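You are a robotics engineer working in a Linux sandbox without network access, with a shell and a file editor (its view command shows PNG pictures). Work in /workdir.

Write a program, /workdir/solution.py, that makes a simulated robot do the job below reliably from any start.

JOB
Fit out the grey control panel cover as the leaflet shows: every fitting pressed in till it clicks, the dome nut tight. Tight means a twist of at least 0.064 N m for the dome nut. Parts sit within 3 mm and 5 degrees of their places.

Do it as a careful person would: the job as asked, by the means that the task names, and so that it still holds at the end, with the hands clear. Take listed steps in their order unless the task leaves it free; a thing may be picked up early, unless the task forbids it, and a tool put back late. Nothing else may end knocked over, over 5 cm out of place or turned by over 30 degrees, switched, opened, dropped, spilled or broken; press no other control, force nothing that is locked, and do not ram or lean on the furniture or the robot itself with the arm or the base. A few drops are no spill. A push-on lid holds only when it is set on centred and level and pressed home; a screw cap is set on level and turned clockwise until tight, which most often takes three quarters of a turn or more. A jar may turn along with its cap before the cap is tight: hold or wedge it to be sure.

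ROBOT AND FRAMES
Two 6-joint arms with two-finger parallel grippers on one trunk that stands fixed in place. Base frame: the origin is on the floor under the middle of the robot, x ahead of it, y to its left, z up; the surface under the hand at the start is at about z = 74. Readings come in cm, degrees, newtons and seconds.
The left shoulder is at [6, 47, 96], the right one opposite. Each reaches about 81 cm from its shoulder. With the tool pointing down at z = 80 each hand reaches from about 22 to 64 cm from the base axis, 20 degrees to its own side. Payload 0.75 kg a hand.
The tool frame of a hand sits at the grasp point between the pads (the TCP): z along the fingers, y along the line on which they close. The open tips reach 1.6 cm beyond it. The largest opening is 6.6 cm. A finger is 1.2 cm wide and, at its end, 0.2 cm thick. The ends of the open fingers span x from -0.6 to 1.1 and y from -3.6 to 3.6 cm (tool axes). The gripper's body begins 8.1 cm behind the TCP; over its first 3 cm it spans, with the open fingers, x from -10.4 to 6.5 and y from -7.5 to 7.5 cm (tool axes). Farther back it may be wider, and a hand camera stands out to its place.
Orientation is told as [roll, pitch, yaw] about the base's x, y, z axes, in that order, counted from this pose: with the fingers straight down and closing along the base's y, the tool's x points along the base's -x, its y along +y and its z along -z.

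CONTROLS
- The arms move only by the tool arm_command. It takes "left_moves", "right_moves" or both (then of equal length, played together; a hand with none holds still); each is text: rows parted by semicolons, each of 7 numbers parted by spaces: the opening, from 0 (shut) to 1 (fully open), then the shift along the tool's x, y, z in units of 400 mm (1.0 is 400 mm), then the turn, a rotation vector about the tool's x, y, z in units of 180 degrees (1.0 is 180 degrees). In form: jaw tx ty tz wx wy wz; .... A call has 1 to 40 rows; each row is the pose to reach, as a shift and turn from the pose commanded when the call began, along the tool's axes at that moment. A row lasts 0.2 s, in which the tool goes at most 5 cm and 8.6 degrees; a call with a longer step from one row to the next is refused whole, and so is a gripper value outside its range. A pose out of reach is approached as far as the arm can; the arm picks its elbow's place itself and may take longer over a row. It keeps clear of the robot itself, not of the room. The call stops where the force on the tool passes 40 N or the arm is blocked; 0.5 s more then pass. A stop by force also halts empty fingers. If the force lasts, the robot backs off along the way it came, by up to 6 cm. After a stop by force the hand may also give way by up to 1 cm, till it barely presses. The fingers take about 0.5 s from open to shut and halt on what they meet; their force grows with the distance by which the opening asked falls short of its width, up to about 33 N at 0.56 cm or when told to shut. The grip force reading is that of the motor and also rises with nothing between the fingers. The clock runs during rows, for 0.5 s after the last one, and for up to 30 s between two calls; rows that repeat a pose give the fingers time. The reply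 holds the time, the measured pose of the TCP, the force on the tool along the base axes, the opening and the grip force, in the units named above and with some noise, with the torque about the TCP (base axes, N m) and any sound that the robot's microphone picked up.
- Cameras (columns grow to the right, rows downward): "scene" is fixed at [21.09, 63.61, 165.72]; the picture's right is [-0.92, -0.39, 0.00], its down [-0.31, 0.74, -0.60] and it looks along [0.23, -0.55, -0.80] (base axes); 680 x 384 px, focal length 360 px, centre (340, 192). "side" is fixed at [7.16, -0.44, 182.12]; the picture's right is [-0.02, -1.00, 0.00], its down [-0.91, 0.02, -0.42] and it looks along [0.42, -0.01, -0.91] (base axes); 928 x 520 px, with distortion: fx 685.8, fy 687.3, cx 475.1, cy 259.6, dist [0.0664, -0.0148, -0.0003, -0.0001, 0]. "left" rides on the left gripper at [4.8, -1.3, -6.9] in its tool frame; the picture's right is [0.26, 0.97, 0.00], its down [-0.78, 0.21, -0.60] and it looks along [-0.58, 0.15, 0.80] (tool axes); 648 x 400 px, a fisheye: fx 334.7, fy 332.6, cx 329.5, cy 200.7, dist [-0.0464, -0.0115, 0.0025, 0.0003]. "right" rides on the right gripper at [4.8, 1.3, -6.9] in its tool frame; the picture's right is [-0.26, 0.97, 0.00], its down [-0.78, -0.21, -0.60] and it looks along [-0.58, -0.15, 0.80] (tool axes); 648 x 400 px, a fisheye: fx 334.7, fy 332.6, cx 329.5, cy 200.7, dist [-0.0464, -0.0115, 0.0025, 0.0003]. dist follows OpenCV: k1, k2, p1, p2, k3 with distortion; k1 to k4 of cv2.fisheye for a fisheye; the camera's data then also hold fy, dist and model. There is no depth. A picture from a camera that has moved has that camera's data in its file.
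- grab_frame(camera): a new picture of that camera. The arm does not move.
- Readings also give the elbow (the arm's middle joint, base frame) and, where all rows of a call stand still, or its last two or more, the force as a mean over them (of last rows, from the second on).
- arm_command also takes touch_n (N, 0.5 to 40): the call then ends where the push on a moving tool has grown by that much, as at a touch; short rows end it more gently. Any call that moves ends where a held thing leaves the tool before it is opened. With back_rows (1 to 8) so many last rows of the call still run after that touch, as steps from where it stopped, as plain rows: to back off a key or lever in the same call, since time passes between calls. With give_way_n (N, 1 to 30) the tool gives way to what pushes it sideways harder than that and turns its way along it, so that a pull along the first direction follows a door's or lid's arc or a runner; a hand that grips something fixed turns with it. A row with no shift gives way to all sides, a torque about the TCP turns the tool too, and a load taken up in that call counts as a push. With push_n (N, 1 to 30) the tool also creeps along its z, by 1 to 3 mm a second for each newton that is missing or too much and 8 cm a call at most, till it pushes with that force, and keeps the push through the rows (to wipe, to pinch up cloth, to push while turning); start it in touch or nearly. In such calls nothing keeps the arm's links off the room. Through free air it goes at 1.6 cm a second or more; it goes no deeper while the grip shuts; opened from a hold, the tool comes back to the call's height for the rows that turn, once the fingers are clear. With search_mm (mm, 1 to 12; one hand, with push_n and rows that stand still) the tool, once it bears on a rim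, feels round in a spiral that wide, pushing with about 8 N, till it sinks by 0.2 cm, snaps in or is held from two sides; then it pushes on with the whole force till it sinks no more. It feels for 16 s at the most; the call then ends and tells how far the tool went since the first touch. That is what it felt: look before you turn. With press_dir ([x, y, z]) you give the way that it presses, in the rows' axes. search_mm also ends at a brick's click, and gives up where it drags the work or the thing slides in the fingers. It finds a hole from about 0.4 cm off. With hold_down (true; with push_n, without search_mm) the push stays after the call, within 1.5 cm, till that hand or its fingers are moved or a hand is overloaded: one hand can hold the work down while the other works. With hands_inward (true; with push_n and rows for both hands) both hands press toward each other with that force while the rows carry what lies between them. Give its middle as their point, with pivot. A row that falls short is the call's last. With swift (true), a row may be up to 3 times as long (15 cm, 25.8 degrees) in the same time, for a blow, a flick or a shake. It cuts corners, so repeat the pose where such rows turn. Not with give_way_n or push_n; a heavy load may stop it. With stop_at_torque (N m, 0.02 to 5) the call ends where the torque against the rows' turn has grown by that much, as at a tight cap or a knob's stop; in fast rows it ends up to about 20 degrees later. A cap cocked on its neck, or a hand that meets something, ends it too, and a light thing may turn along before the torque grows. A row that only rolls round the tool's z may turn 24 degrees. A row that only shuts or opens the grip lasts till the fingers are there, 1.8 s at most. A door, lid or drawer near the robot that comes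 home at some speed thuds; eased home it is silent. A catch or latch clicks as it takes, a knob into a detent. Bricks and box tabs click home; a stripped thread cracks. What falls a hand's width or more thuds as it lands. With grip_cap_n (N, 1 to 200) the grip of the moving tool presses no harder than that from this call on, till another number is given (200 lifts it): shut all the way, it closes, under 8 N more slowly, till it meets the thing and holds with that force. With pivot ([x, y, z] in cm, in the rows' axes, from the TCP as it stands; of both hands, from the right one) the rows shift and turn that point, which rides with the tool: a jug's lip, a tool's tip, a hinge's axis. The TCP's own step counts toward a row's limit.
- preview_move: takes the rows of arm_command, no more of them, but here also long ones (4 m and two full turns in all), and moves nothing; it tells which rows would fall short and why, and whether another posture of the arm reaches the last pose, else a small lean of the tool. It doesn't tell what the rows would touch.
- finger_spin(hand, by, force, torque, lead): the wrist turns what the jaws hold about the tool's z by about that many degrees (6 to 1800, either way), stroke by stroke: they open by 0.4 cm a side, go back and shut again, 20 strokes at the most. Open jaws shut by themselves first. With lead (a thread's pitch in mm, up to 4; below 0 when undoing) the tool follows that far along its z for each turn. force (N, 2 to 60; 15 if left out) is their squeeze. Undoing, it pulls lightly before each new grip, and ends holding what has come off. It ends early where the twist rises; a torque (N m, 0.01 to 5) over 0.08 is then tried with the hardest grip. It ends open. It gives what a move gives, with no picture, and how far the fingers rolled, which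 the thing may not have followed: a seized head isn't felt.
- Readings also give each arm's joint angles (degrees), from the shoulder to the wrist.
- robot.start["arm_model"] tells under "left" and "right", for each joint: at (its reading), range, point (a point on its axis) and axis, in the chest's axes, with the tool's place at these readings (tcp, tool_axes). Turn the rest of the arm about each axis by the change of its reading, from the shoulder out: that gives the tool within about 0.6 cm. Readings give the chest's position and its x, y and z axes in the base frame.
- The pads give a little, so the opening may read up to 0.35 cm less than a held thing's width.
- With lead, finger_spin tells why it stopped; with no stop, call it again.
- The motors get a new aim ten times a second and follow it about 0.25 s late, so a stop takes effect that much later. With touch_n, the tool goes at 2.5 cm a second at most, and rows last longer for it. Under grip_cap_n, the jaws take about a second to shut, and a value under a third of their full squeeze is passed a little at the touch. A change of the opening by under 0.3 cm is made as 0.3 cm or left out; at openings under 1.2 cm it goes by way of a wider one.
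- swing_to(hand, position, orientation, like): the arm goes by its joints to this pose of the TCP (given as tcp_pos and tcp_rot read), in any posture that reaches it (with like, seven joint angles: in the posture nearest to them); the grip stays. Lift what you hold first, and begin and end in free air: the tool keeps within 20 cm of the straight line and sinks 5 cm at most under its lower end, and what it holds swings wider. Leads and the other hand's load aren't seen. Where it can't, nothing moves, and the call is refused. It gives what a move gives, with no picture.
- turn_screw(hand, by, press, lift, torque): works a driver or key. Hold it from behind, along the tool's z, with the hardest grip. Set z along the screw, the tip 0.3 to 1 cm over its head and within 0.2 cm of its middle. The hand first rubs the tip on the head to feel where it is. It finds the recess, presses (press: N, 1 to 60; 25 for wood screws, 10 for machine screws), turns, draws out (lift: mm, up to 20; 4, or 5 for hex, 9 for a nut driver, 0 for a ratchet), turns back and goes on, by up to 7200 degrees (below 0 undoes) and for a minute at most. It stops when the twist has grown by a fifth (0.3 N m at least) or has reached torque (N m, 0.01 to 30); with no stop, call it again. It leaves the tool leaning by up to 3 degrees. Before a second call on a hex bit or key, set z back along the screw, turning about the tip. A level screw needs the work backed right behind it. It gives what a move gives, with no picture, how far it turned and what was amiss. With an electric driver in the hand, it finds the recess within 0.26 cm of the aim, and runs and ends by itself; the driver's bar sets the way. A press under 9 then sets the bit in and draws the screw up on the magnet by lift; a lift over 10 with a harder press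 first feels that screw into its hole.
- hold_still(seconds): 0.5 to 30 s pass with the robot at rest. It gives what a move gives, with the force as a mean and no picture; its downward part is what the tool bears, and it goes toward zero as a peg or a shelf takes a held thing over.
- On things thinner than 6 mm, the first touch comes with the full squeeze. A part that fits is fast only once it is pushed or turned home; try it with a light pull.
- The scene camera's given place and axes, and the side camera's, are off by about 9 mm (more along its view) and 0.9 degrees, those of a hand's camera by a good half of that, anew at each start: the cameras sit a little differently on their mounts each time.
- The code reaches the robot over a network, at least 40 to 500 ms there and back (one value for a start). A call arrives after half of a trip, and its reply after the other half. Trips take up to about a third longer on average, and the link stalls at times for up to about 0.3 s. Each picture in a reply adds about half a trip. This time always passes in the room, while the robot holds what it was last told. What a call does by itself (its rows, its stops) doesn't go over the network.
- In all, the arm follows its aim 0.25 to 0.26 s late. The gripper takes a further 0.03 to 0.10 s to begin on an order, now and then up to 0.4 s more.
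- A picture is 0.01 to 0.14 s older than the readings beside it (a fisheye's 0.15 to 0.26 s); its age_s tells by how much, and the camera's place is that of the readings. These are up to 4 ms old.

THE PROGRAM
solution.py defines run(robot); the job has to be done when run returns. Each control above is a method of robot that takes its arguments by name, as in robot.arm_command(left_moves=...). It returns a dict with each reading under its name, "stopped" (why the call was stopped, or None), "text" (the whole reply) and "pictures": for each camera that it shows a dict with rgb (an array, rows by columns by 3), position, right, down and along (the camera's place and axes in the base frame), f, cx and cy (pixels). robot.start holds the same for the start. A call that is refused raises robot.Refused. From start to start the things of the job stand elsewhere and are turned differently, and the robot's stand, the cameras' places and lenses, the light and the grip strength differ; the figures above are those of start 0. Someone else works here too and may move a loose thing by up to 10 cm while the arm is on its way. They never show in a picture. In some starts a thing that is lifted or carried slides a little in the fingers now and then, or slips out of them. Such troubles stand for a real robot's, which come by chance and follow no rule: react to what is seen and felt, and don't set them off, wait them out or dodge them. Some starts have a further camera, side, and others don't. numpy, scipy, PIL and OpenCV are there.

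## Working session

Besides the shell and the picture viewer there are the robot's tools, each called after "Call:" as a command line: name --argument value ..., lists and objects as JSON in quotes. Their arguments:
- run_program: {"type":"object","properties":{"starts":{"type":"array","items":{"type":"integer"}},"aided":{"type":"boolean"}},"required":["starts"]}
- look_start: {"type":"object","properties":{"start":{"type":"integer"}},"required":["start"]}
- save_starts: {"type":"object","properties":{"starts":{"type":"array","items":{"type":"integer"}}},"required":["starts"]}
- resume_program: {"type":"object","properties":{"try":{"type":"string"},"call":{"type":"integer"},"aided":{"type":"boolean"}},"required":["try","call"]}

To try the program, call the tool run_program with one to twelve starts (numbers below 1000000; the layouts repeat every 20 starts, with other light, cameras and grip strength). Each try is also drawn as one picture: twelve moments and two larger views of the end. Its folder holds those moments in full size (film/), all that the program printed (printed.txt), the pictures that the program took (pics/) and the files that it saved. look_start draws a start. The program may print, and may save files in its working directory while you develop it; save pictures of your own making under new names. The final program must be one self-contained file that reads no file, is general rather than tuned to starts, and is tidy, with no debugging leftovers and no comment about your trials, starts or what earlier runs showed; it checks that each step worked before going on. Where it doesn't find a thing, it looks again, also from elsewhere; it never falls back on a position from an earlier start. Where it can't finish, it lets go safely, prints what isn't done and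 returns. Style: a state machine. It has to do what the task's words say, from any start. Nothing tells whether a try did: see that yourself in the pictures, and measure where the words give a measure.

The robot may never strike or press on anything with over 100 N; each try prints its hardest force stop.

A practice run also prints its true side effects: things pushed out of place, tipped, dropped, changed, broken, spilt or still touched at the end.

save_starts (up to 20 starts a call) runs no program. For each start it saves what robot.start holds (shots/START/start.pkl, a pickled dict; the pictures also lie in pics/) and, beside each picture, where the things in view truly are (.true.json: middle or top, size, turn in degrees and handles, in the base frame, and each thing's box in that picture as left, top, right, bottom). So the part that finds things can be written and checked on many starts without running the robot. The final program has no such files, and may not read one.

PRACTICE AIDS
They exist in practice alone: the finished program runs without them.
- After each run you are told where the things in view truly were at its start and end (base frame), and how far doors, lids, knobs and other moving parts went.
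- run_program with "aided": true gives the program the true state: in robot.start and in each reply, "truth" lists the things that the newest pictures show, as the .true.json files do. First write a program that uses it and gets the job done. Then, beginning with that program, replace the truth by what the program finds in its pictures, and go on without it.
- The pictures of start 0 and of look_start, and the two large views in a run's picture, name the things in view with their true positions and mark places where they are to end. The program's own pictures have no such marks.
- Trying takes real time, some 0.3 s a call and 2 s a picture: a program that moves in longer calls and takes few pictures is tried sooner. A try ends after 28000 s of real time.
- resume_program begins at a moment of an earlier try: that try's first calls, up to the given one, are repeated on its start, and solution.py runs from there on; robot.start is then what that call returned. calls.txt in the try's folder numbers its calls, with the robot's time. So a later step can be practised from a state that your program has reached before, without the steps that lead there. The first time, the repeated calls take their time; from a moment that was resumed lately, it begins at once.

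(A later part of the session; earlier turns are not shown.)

View /workdir/v/a.png

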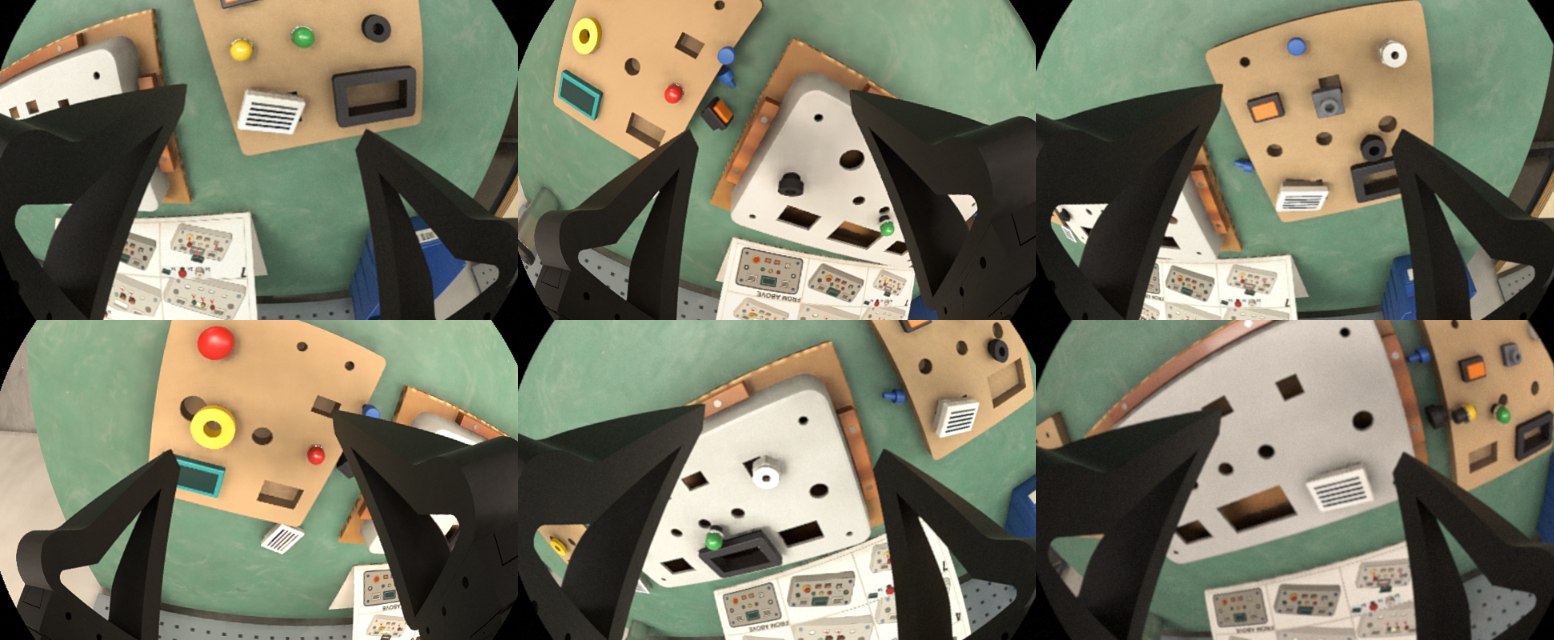

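```bash
cd /workdir && ls && wc -l src/* && diff -rq src bak/src_030
```

```text
F.json
P.json
P2.json
__pycache__
ba.py
bak
bias.py
build.py
cal.py
cam.py
collect.py
dev.py
dropx.py
drv.py
ed.py
exp.py
final.py
fing.py
fit0.py
hands.pkl
kd.py
kin.py
layouts.pkl
lb.sh
lg.sh
lib.py
mont.py
nutx.py
o1.txt
o2.txt
pics
plt.py
pmodel.py
rec.py
res.sh
rp.py
runs
sc.py
shots
sol_dev.py
solution.py
src
src_v1
start0
t1.py
t10.py
t11.py
t12.py
t13.py
t14.py
t15.py
t16.py
t17.py
t18.py
t19.py
t2.py
t3.py
t4.py
t5.py
t6.py
t7.py
t8.py
t9.py
tr.py
upg.py
v
va.pkl
vb.pkl
vc.pkl
views0.pkl
views1.pkl
  108 src/a_geom.py
  145 src/b_model.py
  348 src/c_vision.py
  197 src/d_arms.py
  141 src/e_kit.py
  221 src/f_bench.py
  578 src/g_job.py
 1738 total
Files src/b_model.py and bak/src_030/b_model.py differ
Files src/c_vision.py and bak/src_030/c_vision.py differ
Files src/e_kit.py and bak/src_030/e_kit.py differ
Files src/f_bench.py and bak/src_030/f_bench.py differ
Files src/g_job.py and bak/src_030/g_job.py differ
```

```bash
cd /workdir && cat src/g_job.py
```

```text
# ----------------------------------------------------------------- the job

RELAY = (33.0, 3.0)                          # where one hand stands a fitting for the other
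HANDLE = {"left": (-7.0, 4.0), "right": (-7.0, -4.5)}    # an empty pocket near a board's middle
VIEWPOINTS = {                               # for each arm, over its board and over the cover
    "left": {"left": ((46, 33), (52, 38), (38, 28)), "cover": ((42, 10), (38, 4), (44, 18))},
    "right": {"right": ((46, -23), (52, -30), (38, -25)), "cover": ((42, -8), (36, -4), (44, -14))},
}
PRESSED_BY_FINGERTIPS = ("grommet", "bezel", "window")   # too soft or too stiff to press home in the grip
LIGHT_GRIP = {"grommet": 6, "nut": 10}       # N: the one squashes, the other has to settle on its thread
MOST_PECKS, MOST_SETBACKS = 60, 6
ROLL, ROLL_RANGE = np.eye(6)[5], 162.0       # the last joint, and how far it is turned either way
NUT_RUN = 1020.0                             # the nut runs freely for at least so many degrees
TIGHT = 0.18                                 # N m: the twist that is asked for, and the wrist's friction on top


def likeliest_hole(misses):
    """Where to try next, as an offset from the place where the hole was seen."""
    grid = np.mgrid[-0.6:0.601:0.025, -0.6:0.601:0.025]
    belief = (1 + (grid ** 2).sum(0) / 0.15 ** 2) ** -2
    for miss in misses:
        belief *= 1 - 0.9 * np.exp(-(((grid - miss[:, None, None]) ** 2).sum(0) / 0.1 ** 2) ** 2)
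    return grid.reshape(2, -1)[:, cv2.GaussianBlur(belief, (0, 0), 3.0).argmax()]


def outward_from(side, point):
    """The level direction from a shoulder to a point."""
    direction = (point - SHOULDER[side]) * (1, 1, 0)
    return direction / np.linalg.norm(direction)


def facing_out(side, point, lean=0.0):
    """A hand's pose with its fingertips at a point and its camera looking away from the shoulder."""
    return leaning(math.degrees(math.atan2(*(SHOULDER[side] - point)[1::-1])), lean, point)


class Job:
    """The state machine. Each state is a method that returns the next state."""

    def __init__(self, robot):
        self.robot, self.bench = robot, Bench(robot)
        self.arm = self.bench.arms["left"]
        self.part = self.plan = None         # the fitting in work, and how it is to be moved
        self.source = self.seat = None       # its pose before and after the move
        self.relay = None                    # where it is to stand on the table first
        self.dragged = {}                    # how far boards have been drawn nearer
        self.pecks, self.misses, self.drift = 0, [], np.zeros(2)         # of the search for its hole
        self.turned = 0.0                    # how far the nut has been screwed on

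    # Helpers.

    def use(self, side):
        """Takes up work with one arm, with the other out of its way."""
        self.arm = self.bench.arms[side]
        self.park("left" if side == "right" else "right")
        return self.arm

    def park(self, side):
        arm, outward = self.bench.arms[side], OUTWARD[side]
        if outward * arm.tip[1] < 22:
            arm.travel(leaning(180 - 15 * outward, 0, (40, 36 * outward, 90)))

    def find(self, carrier):
        """Seeks a board or the cover from one viewpoint after another."""
        arm, bench = self.arm, self.bench
        for x, y in VIEWPOINTS[arm.side].get(carrier, ()):
            arm.travel(leaning(180, -5, (x, y, 101)))
            view = View(self.robot, arm)
            if arm.mount is None and not bench.calibrate(view):
                note("not calibrated")  # dev
                continue
            for held in bench.on("hand"):
                view.hide(held)
            pose = bench.measure(view, carrier) if carrier in bench.found else None
            if pose is None:
                pose = bench.search(view, carrier)
            sketch(view, carrier)  # dev
            note("find", carrier, "%.2f" % view.drawing.score, bench.survey.state[12:])  # dev
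            if pose is not None:
                return True
        return False

    def look(self, carrier):
        """A view of a board or the cover, and its pose (None if it isn't made out)."""
        view = View(self.robot, self.arm)
        pose = self.bench.measure(view, carrier)
        sketch(view, carrier)  # dev
        note(carrier, "%.2f" % view.drawing.score, "surprise %.1f" % getattr(view, "surprise", -1))  # dev
        return view, pose

    def sight(self):
        """The pose of the fitting under the hand, or None if it isn't there."""
        part = self.part
        if part.carrier == "table":
            view = View(self.robot, self.arm)
            pose, score = self.bench.loose(view, part, part.pose, (0.4, 0.4, 0.02, 0.1, 0.1, part.play))
        else:
            view, base = self.look(part.carrier)
            if base is None:
                return None
            doubt = 0.3 if part.setbacks else 0.1
            pose, score = self.bench.refine(view, part, base, (doubt, doubt, 0.01, 0.1, 0.1, 5 * doubt * part.play))
        sketch(view, "part")  # dev
        note("part %.2f" % score, "off", to_twist(inverse(self.bench.where(part)) @ pose))  # dev
        return pose if score > 0.3 else None

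    def holding(self):
        return 0.4 * self.plan.grasp.width < self.arm.opening < self.plan.grasp.width + 0.6

    def raised(self, height):
        """The hand's pose with the held fitting so high above its seat."""
        return shift(z=height) @ self.seat @ inverse(self.part.pose)

    def peeking(self):
        """A pose above the seat from which the camera sees the hole past the held fitting."""
        height = self.part.entry + 1.9
        hand = self.raised(height)
        aside = max(self.part.size.half) + 0.3 - height * math.tan(math.radians(30 - self.plan.grasp.lean))
        return shift(*(-np.clip(aside, 0.0, 1.5) * hand[:2, 0])) @ hand

    def offset(self):
        """The twist from the seat to the held fitting, in the base's axes."""
        at = shift(*self.seat[:3, 3])
        return to_twist(inverse(at) @ self.arm.pose @ self.part.pose @ inverse(self.seat) @ at)

    def snapped(self):
        return self.arm.sounds[-1:] == ["snap"]

    def popped(self):
        return self.arm.sounds[-1:] == ["pop"]

    def bear_down(self, most):
        """Pushes straight down, harder and harder, until a snap is heard."""
        arm, rest, force = self.arm, self.arm.aim, 0
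        while not self.snapped() and force < most:
            harder = force + (6 if force else 12)
            forces = np.r_[np.linspace(force, harder, 4)[1:], harder]
            force = harder
            if arm.send([rest + arm.yielding((0, 0, -f)) for f in forces])["stopped"]:
                return
            note("force", force, arm.tip, arm.force)  # dev
        if force:
            arm.send([rest + arm.yielding((0, 0, -force / 2)), rest, rest])

    def let_go(self, clearance):
        """Stops pushing, opens the fingers by a clearance and draws them up."""
        arm = self.arm
        arm.lean(1.0)
        arm.grip(arm.opening + clearance)
        arm.move(shift(z=self.part.size.height + 1.0) @ arm.pose)

    def slide_board(self, side, by):
        """Draws a board along with the shut fingertips in an empty pocket."""
        arm = self.use(side)

        def hand(height):
            poses = [facing_out(side, apply(board, (*HANDLE[side], height)), lean) for lean in (0, -10, -20)]
            return next((pose for pose in poses if stretch(side, pose) < 56.5), poses[-1])

        arm.jaw = 0.0
        for _ in range(2):
            board = self.bench.place(side)
            arm.travel(hand(1.5))
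            board = self.look(side)[1]
            if board is not None or not self.find(side):
                break
        if board is None:
            return False
        arm.move(hand(0.5), 0.5)
        arm.reach(hand(-0.65))
        note("hooked", arm.tip - apply(hand(-0.65), FINGERTIP), arm.force)  # dev
        before = arm.tip
        arm.reach(shift(*by) @ hand(-0.65), 0.4)
        note("drawn", arm.tip - before, "for", by, arm.force)  # dev
        arm.lean(0.0)
        moved = (arm.tip - before) * (1, 1, 0)
        arm.move(shift(z=5.0) @ arm.pose)
        self.bench.survey.locate(side, (*(board[:3, 3] + moved), yaw_of(board)), (0.7, 0.7, 0.05, 4.0))
        return self.look(side)[1] is not None or self.find(side)

    def peck(self):
        """Sets the peg down lightly on the likeliest place of the hole, always from the
        same side so that the joints' friction acts alike. Returns how deep it went."""
        arm, peg, aside = self.arm, self.part.entry, likeliest_hole(self.misses)
        outward = outward_from(arm.side, self.seat[:3, 3])
        back = -0.35 * outward + 0.25 * np.cross(outward, (0, 0, 1))
        path = [shift(z=max(peg + 0.6 - self.offset()[2], 0.0)) @ arm.pose]
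        for share, height in itertools.zip_longest((1, 1, 0.4), (0.9, 0.9, 0.7, 0.5, 0.35, 0.2, 0.05, -0.1, -0.25), fillvalue=0):
            path.append(shift(*(np.r_[aside - self.drift, 0] + share * back)) @ self.raised(peg + height))
        arm.follow([arm.joints_for(pose) for pose in path], push=4.0)
        landed = self.offset()
        note("peck", aside, "landed", landed, "depth %.2f" % (peg - landed[2]), "Fz %.0f" % arm.force[2])  # dev
        self.drift += 0.4 * np.clip(landed[:2] - aside, -0.2, 0.2)
        self.misses.append(landed[:2])
        self.pecks += 1
        return peg - landed[2]

    # States.

    def survey(self):
        """Finds both boards and the cover."""
        for side, carrier in (("right", "right"), ("right", "cover"), ("left", "cover"), ("left", "left")):
            self.use(side)
            if not self.find(carrier) and carrier != "cover":
                return self.finish
        ready = "cover" in self.bench.found and all(arm.mount is not None for arm in self.bench.arms.values())
        return self.choose if ready else self.finish

    def choose(self):
        """Picks the next fitting in the leaflet's order, and the hand and grasp for it."""
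        bench = self.bench
        waiting = [part for part in bench.parts if not part.done]
        if not waiting:
            return self.finish
        part = self.part = min(waiting, key=lambda p: (p.step, p is not self.part, p.carrier != self.arm.side))
        if part.setbacks > MOST_SETBACKS:
            return self.give_up
        source, seat = bench.where(part), bench.place("cover") @ part.seat
        self.plan, self.relay = plan_move(part, bench.arms, source, seat), None
        if self.plan.cost > 9:
            for yaw in (0,) if part.round else range(-60, 61, 15):
                stand = level(*RELAY, TABLE + part.size.peg, yaw)
                first, second = plan_move(part, bench.arms, source, stand), plan_move(part, bench.arms, stand, seat)
                total = 4 + 0.4 * first.cost + second.cost + max(abs(yaw) - 30, 0) / 5
                if total < self.plan.cost and math.dist(source[:2, 3], RELAY) > 3:
                    self.plan, self.relay = first._replace(cost=total), stand
        note("PLAN", part.kind, self.plan.side, "%.1f" % self.plan.cost, self.plan.grasp, "relay" if self.relay is not None else "")  # dev
        far = self.plan.side is None or (part.carrier not in self.dragged and stretch(
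            self.plan.side, hand_on(source @ self.plan.source, self.plan.grasp)) > 58)
        if far and part.carrier in BOARDS and part.step > 4:
            return self.draw_nearer
        if self.plan.side is None:
            return self.give_up
        self.use(self.plan.side)
        return self.approach

    def draw_nearer(self):
        """Brings a board's far pockets within easy reach."""
        side, place = self.part.carrier, self.bench.where(self.part)[:3, 3]
        distance = np.clip(math.dist(place[:2], SHOULDER[side][:2]) - 56.0, 2.0, 10.0)
        by = -distance * outward_from(side, apply(self.bench.place(side), (*HANDLE[side], 0)))
        if side in self.dragged:
            self.part.setbacks += 3
        self.dragged[side] = self.dragged.get(side, 0.0) + by
        return self.choose if self.slide_board(side, by) else self.give_up

    def approach(self):
        """Brings the open fingers down around the fitting, by sight."""
        part, arm, plan = self.part, self.arm, self.plan
        arm.jaw = min(plan.grasp.width + 1.4, FULL_OPENING)
        above = shift(z=part.size.height + 1.0)
        arm.travel(above @ hand_on(self.bench.where(part) @ plan.source, plan.grasp))
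        for _ in range(3):
            self.source = self.sight()
            if self.source is None:
                return self.seek
            goal = hand_on(self.source @ plan.source, plan.grasp)
            miss = to_twist(inverse(shift(*arm.tip)) @ arm.pose @ inverse(above @ goal) @ shift(*arm.tip))
            note("miss", miss)  # dev
            if np.abs(miss[:3]).max() < 0.6 and np.abs(miss[3:]).max() < 2.5:
                break
            arm.move(above @ goal, 0.5)
        if np.hypot(*miss[:2]) > 0.25:
            arm.move(shift(z=-0.6) @ above @ goal)
        arm.settle(goal, 0.15, 0.13, 3)
        note("down", arm.tip - apply(goal, FINGERTIP))  # dev
        return self.grasp

    def seek(self):
        """Looks from higher up for a fitting that isn't where it was thought to be."""
        bench, part, arm = self.bench, self.part, self.arm
        carrier, last = part.carrier, arm.pose @ part.pose if part.carrier == "hand" else bench.where(part)
        note("RESULT seek", part.kind, carrier, last[:3, 3])  # dev
        part.carrier, part.setbacks, arm.jaw = None, part.setbacks + 1, FULL_OPENING
        outward = outward_from(arm.side, last[:3, 3])
        for back, aside in ((14, 0), (22, 0), (10, 9), (10, -9)):
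            point = np.r_[last[:2, 3], 92.0] - back * outward + aside * np.cross(outward, (0, 0, 1))
            if strain(arm.side, facing_out(arm.side, point)) == math.inf:
                continue
            arm.travel(facing_out(arm.side, point))
            view = View(self.robot, arm)
            if carrier in bench.found:
                base = bench.measure(view, carrier)
                if base is None:
                    base = bench.search(view, carrier)
                sketch(view, "seek")  # dev
                if base is not None:
                    part.carrier = carrier
                    score = bench.refine(view, part, base, (0.1, 0.1, 0.01, 0.1, 0.1, part.play))[1]
                    note("still there? %.2f" % score)  # dev
                    if score > 0.5:
                        return self.choose
                    part.carrier = None
            if bench.spot(view, part, last):
                return self.choose
        return self.give_up

    def grasp(self):
        part, arm, plan = self.part, self.arm, self.plan
        arm.grip(0, grip_cap_n=LIGHT_GRIP.get(part.kind, 200))
        note("opening", arm.opening, "for", plan.grasp.width)  # dev
        if not self.holding():
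            self.let_go(1.4)
            return self.seek
        # The pads square the fitting up between them; along them it stays where it was.
        meant = hand_on(self.source @ plan.source, plan.grasp) @ shift(*FINGERTIP)
        slip = to_twist(inverse(arm.pose @ shift(*FINGERTIP)) @ meant)
        note("slip", slip)  # dev
        part.carrier = "hand"
        part.pose = (shift(*FINGERTIP) @ from_twist(slip * (1, 0, 1, 0, 1, 0)) @ shift(*-FINGERTIP)
                     @ inverse(hand_on(np.eye(4), plan.grasp)))
        self.pecks, self.misses, self.drift = 0, [], np.zeros(2)
        return self.carry

    def carry(self):
        part, arm = self.part, self.arm
        place = self.bench.place("cover") @ part.seat if self.relay is None else self.relay
        self.seat = place @ self.plan.target
        lift = arm.line(arm.pose, shift(z=part.size.peg + 0.6) @ arm.pose, 0.5)
        arm.travel(self.peeking() if self.relay is None else self.raised(1.5), path=lift)
        if not self.holding():
            return self.seek
        return self.aim if self.relay is None else self.stand

    def stand(self):
        """Stands the fitting on the table for the other hand."""
        part, arm = self.part, self.arm
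        view = View(self.robot, arm)
        part.pose = self.bench.in_hand(view, part)
        sketch(view, "held")  # dev
        arm.move(self.raised(0.5))
        arm.reach(self.raised(-0.3), 0.15)
        note("stood", self.offset())  # dev
        if not self.holding():
            return self.seek
        pose = arm.pose @ part.pose @ inverse(self.plan.target)
        self.bench.put(part, "table", level(*pose[:2, 3], self.seat[2, 3], 0 if part.round else yaw_of(pose)))
        self.let_go(1.4)
        return self.choose

    def aim(self):
        """Sees how the fitting lies in the hand and where its hole is."""
        bench, part, arm = self.bench, self.part, self.arm
        view = View(self.robot, arm)
        before, part.pose = part.pose, bench.in_hand(view, part)
        sketch(view, "held")  # dev
        view.hide(part)
        cover = bench.measure(view, "cover", focus=part.seat[:3, 3])
        sketch(view, "cover")  # dev
        note("cover %.2f" % view.drawing.score, "surprise %.1f" % getattr(view, "surprise", -1))  # dev
        if cover is None:
            part.setbacks += 1
            if part.setbacks > MOST_SETBACKS or not self.find("cover"):
                return self.give_up
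            self.seat = bench.place("cover") @ part.seat @ self.plan.target
            arm.travel(shift(z=0.5 * part.setbacks) @ self.peeking())
            return self.aim
        seat, end = cover @ part.seat @ self.plan.target, (0, 0, -part.size.peg)
        change = apply(arm.pose @ part.pose, end) - apply(arm.pose @ before, end) - (seat - self.seat)[:3, 3]
        note("vs survey", to_twist(inverse(bench.place("cover") @ part.seat) @ cover @ part.seat), "change", change)  # dev
        if self.misses and np.hypot(*change[:2]) < 0.12:
            part.pose = before               # nothing new: the misses so far still count
        else:
            self.seat, self.misses = seat, []
        arm.sounds.clear()
        arm.move(self.raised(part.entry + 0.9), 0.5)
        return self.insert

    def insert(self):
        depth = self.peck()
        if not self.holding():
            return self.seek
        if self.part.kind == "nut" and depth > 0.15:
            return self.start_nut
        if self.snapped() or depth > 0.45 or (depth > 0.25 and self.arm.force[2] < 7):
            return self.press
        return self.insert if self.pecks % 6 else self.back_off

    def back_off(self):
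        """Lifts a fitting that hasn't found its hole, for another look."""
        self.arm.move(shift(z=self.part.entry + 0.9 - self.offset()[2]) @ self.arm.pose, 0.4)
        self.arm.move(self.peeking(), 0.5)
        if not self.holding():
            return self.seek
        return self.aim if self.pecks < MOST_PECKS else self.give_up

    def press(self):
        """Presses the fitting home while it is still held."""
        part, arm = self.part, self.arm
        arm.reach(shift(*self.offset()[:2]) @ self.raised(-0.1))
        note("home", self.offset(), arm.force)  # dev
        most = {"grommet": math.inf, "bezel": 0.4}.get(part.kind, part.size.peg - 0.4)       # these two tip in the grip
        if not self.snapped() and self.offset()[2] > most:
            return self.back_off
        if part.kind not in PRESSED_BY_FINGERTIPS + ("collar",):
            self.bear_down(24)
        return self.release

    def release(self):
        part = self.part
        part.carrier, part.pose = "cover", part.seat
        self.let_go(1.0)
        part.done = self.snapped()
        note("RESULT", part.kind, part.done, self.pecks, self.arm.sounds)  # dev
        return self.choose if part.done else self.inspect if part.kind == "collar" else self.push

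    def push(self):
        """Presses on a fitting in its hole with both fingertips until it clicks."""
        part = self.part
        plan = plan_push(part, self.bench.arms, self.seat)
        note("PUSH", plan.side, "%.1f" % plan.cost, plan.grasp)  # dev
        arm = self.use(plan.side)
        arm.jaw, goal = plan.grasp.width, hand_on(self.seat, plan.grasp)
        arm.travel(shift(z=1.2) @ goal, height=self.seat[2, 3] + part.size.height + 2.0)
        arm.move(shift(z=0.6) @ goal)
        note("above", arm.tip - apply(goal, FINGERTIP))  # dev
        arm.sounds.clear()
        arm.reach(goal)
        note("on", arm.tip - apply(goal, FINGERTIP), arm.force)  # dev
        if arm.tip[2] < apply(goal, FINGERTIP)[2] + 0.95:
            self.bear_down(30)
        arm.move(shift(z=2.0) @ arm.pose)
        part.done = self.snapped()
        note("RESULT pushed", part.kind, part.done)  # dev
        return self.choose if part.done else self.inspect

    def inspect(self):
        """Looks at a fitting that hasn't clicked. The collar never does: it only has to lie in
        its place. Any other is pressed once more, or taken out and put in again."""
        bench, part, arm = self.bench, self.part, self.arm
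        arm.grip(FULL_OPENING)
        view = View(self.robot, arm)
        cover = bench.measure_around(view, part)
        if cover is None:
            return self.seek
        pose, score = bench.refine(view, part, cover, (0.25, 0.25, 0.5, 3.5, 3.5, part.play))
        sketch(view, "seated")  # dev
        off = to_twist(inverse(cover @ part.seat) @ pose)
        note("RESULT inspect %.2f" % score, off)  # dev
        if score < 0.3:
            return self.seek
        in_hole = np.hypot(*off[:2]) < 0.3 and off[2] < 0.6 * part.size.peg
        if in_hole and part.kind == "collar":
            part.done = True
            return self.choose
        part.setbacks += 1
        if in_hole and part.setbacks % 2 and np.hypot(*off[3:5]) < 5:
            self.seat = cover @ part.seat
            return self.push
        part.pose = inverse(cover) @ pose
        return self.choose

    def start_nut(self):
        """Sets the nut down on the gland's thread."""
        part, arm = self.part, self.arm
        arm.follow(arm.line(arm.pose, shift(*self.offset()[:2]) @ self.raised(-0.05), 0.15), push=4.0)
        note("landed", self.offset(), arm.force)  # dev
        if self.offset()[2] > 0.22:
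            return self.back_off
        part.carrier, part.pose, self.turned = "cover", part.seat, 0.0
        return self.regrip

    def regrip(self):
        """Winds the wrist back and takes the nut afresh, gently and square on its flats."""
        arm, width = self.arm, self.plan.grasp.width
        back = NUT_PERIOD * ((arm.joints[5] + ROLL_RANGE) // NUT_PERIOD)
        joints = backward(arm.side, shift(z=0.1) @ hand_on(self.seat, self.plan.grasp))
        joints[5] = backward(arm.side, arm.pose)[5] - back
        arm.lean(2.0)
        for _ in range(3):
            arm.grip(width + 1.3)
            arm.move(shift(z=1.0) @ arm.pose, 0.5)
            arm.send([arm.aim - ROLL * back] * 2)
            arm.move(forward(arm.side, joints), 0.3)
            before = arm.pose  # dev
            arm.grip(0, grip_cap_n=5)
            note("regrip", (before - forward(arm.side, joints))[:3, 3], (arm.pose - before)[:3, 3], arm.opening, arm.sounds)  # dev
            if arm.opening < width + 0.07:
                break
            back = -NUT_PERIOD / 3
            joints[5] -= back
        if not self.holding():
            self.let_go(1.4)
            return self.give_up if self.turned else self.seek
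        arm.lean(2.0)
        arm.grip(0, grip_cap_n=200)
        return self.screw

    def screw(self):
        """Turns the nut clockwise, slowly when it is nearly home. Bearing down on it keeps the gland in."""
        arm, start = self.arm, self.arm.joints[5]
        if self.popped():
            return self.press_gland
        if self.turned > 2 * NUT_RUN:
            return self.give_up
        if start > ROLL_RANGE - 20:
            return self.regrip
        arm.lean(18.0)
        step = 10.0 if self.turned < NUT_RUN - 10 else 1.0
        angle = min(ROLL_RANGE - start, 38 * step, NUT_RUN - self.turned if step > 5 else math.inf)
        reply = arm.send([arm.aim + ROLL * a for a in np.linspace(0, angle, 2 + int(angle / step))[1:]], stop_at_torque=0.1 if step < 5 else 0.13)
        self.turned += arm.joints[5] - start
        note("turned %.0f" % self.turned, (arm.pose - self.seat)[:3, 3], "Fz %.0f" % arm.force[2], "T %.2f" % arm.twist, "lag %.1f" % (arm.aim[5] - arm.joints[5]), arm.opening, arm.sounds, bool(reply["stopped"]))  # dev
        return self.tighten if reply["stopped"] or arm.twist > 0.15 else self.screw

    def tighten(self):
        """Turns on in small steps until the wrist feels well over the twist that is asked for."""
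        arm, start, felt = self.arm, self.arm.joints[5], 0
        arm.lean(12.0)
        while felt < 2 and arm.aim[5] < start + 8:
            arm.send([arm.aim + ROLL * (0.0 if felt else 0.8)] * 3)
            felt = felt + 1 if arm.twist > TIGHT else 0
            note("twist", arm.twist, "lag %.2f" % (arm.aim[5] - arm.joints[5]), "moved %.2f" % (arm.joints[5] - start), arm.opening)  # dev
        self.turned += arm.joints[5] - start
        if felt < 2 or self.popped():
            return self.screw
        if self.turned < NUT_RUN - 200:
            return self.unscrew
        self.let_go(1.4)
        self.part.done = not self.popped()
        note("RESULT nut", self.part.done, "%.0f" % self.turned, arm.sounds)  # dev
        return self.choose if self.part.done else self.regrip

    def unscrew(self):
        """Takes off a nut that has jammed on its first turn, to set it on again."""
        part, arm = self.part, self.arm
        part.setbacks += 1
        note("RESULT jammed", self.turned)  # dev
        if arm.joints[5] - self.turned < -ROLL_RANGE - 5 or part.setbacks > MOST_SETBACKS:
            return self.give_up
        arm.lean(2.0)
        arm.send([arm.aim - ROLL * a for a in np.linspace(0, self.turned + 5, 30)])
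        self.seat = level(*self.seat[:3, 3], yaw_of(arm.pose @ inverse(hand_on(np.eye(4), self.plan.grasp))))
        part.carrier, part.pose = "hand", inverse(arm.pose) @ self.seat
        return self.back_off

    def press_gland(self):
        """Presses the gland in again when it has sprung out, by its corners on both sides of the nut."""
        part, arm, cover = self.part, self.arm, self.bench.place("cover")
        part.setbacks += 1
        if part.setbacks > MOST_SETBACKS:
            self.bench.under(part).done = False
            return self.give_up
        back = (yaw_of(cover) + 45 - yaw_of(arm.pose @ frame(DOWN))) % 90
        back -= 90 * (arm.joints[5] - back < -ROLL_RANGE)
        arm.lean(8.0)
        arm.send([arm.aim - ROLL * a for a in np.linspace(0, back, 10)])
        self.turned -= back
        arm.lean(2.0)
        arm.grip(self.plan.grasp.width + 0.25)
        arm.reach(shift(z=cover[2, 3] + 1.0 - arm.tip[2]) @ arm.pose)
        note("on gland", arm.tip[2] - cover[2, 3], arm.force, arm.opening)  # dev
        self.bear_down(30)
        note("RESULT gland again", self.snapped(), "%.0f" % self.turned)  # dev
        arm.move(shift(z=0.6) @ arm.pose)
        return self.regrip

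    def give_up(self):
        """Sets down or lets go of what the hand still holds."""
        part, arm = self.part, self.arm
        note("RESULT GIVE UP", part.kind, part.carrier, arm.opening)  # dev
        if part.carrier == "hand" and self.holding():
            self.seat = level(*RELAY, TABLE + part.size.peg, yaw_of(self.seat))
            arm.travel(self.raised(1.5))
            arm.reach(self.raised(-0.2))
        self.let_go(1.4)
        return self.finish

    def finish(self):
        """Puts the boards back, takes the hands away and tells what isn't done."""
        for side, by in self.dragged.items():
            if not self.slide_board(side, -by):
                print(f"The {side} board may not be back in its place.")
        for side, arm in self.bench.arms.items():
            arm.travel(leaning(180 - 15 * OUTWARD[side], 0, (40, 36 * OUTWARD[side], 92)))
        missing = [part.kind for part in self.bench.parts if not part.done]
        print("Not fitted: " + ", ".join(missing) + "." if missing else "All fittings are in and the dome nut is tight.")
        return None
```

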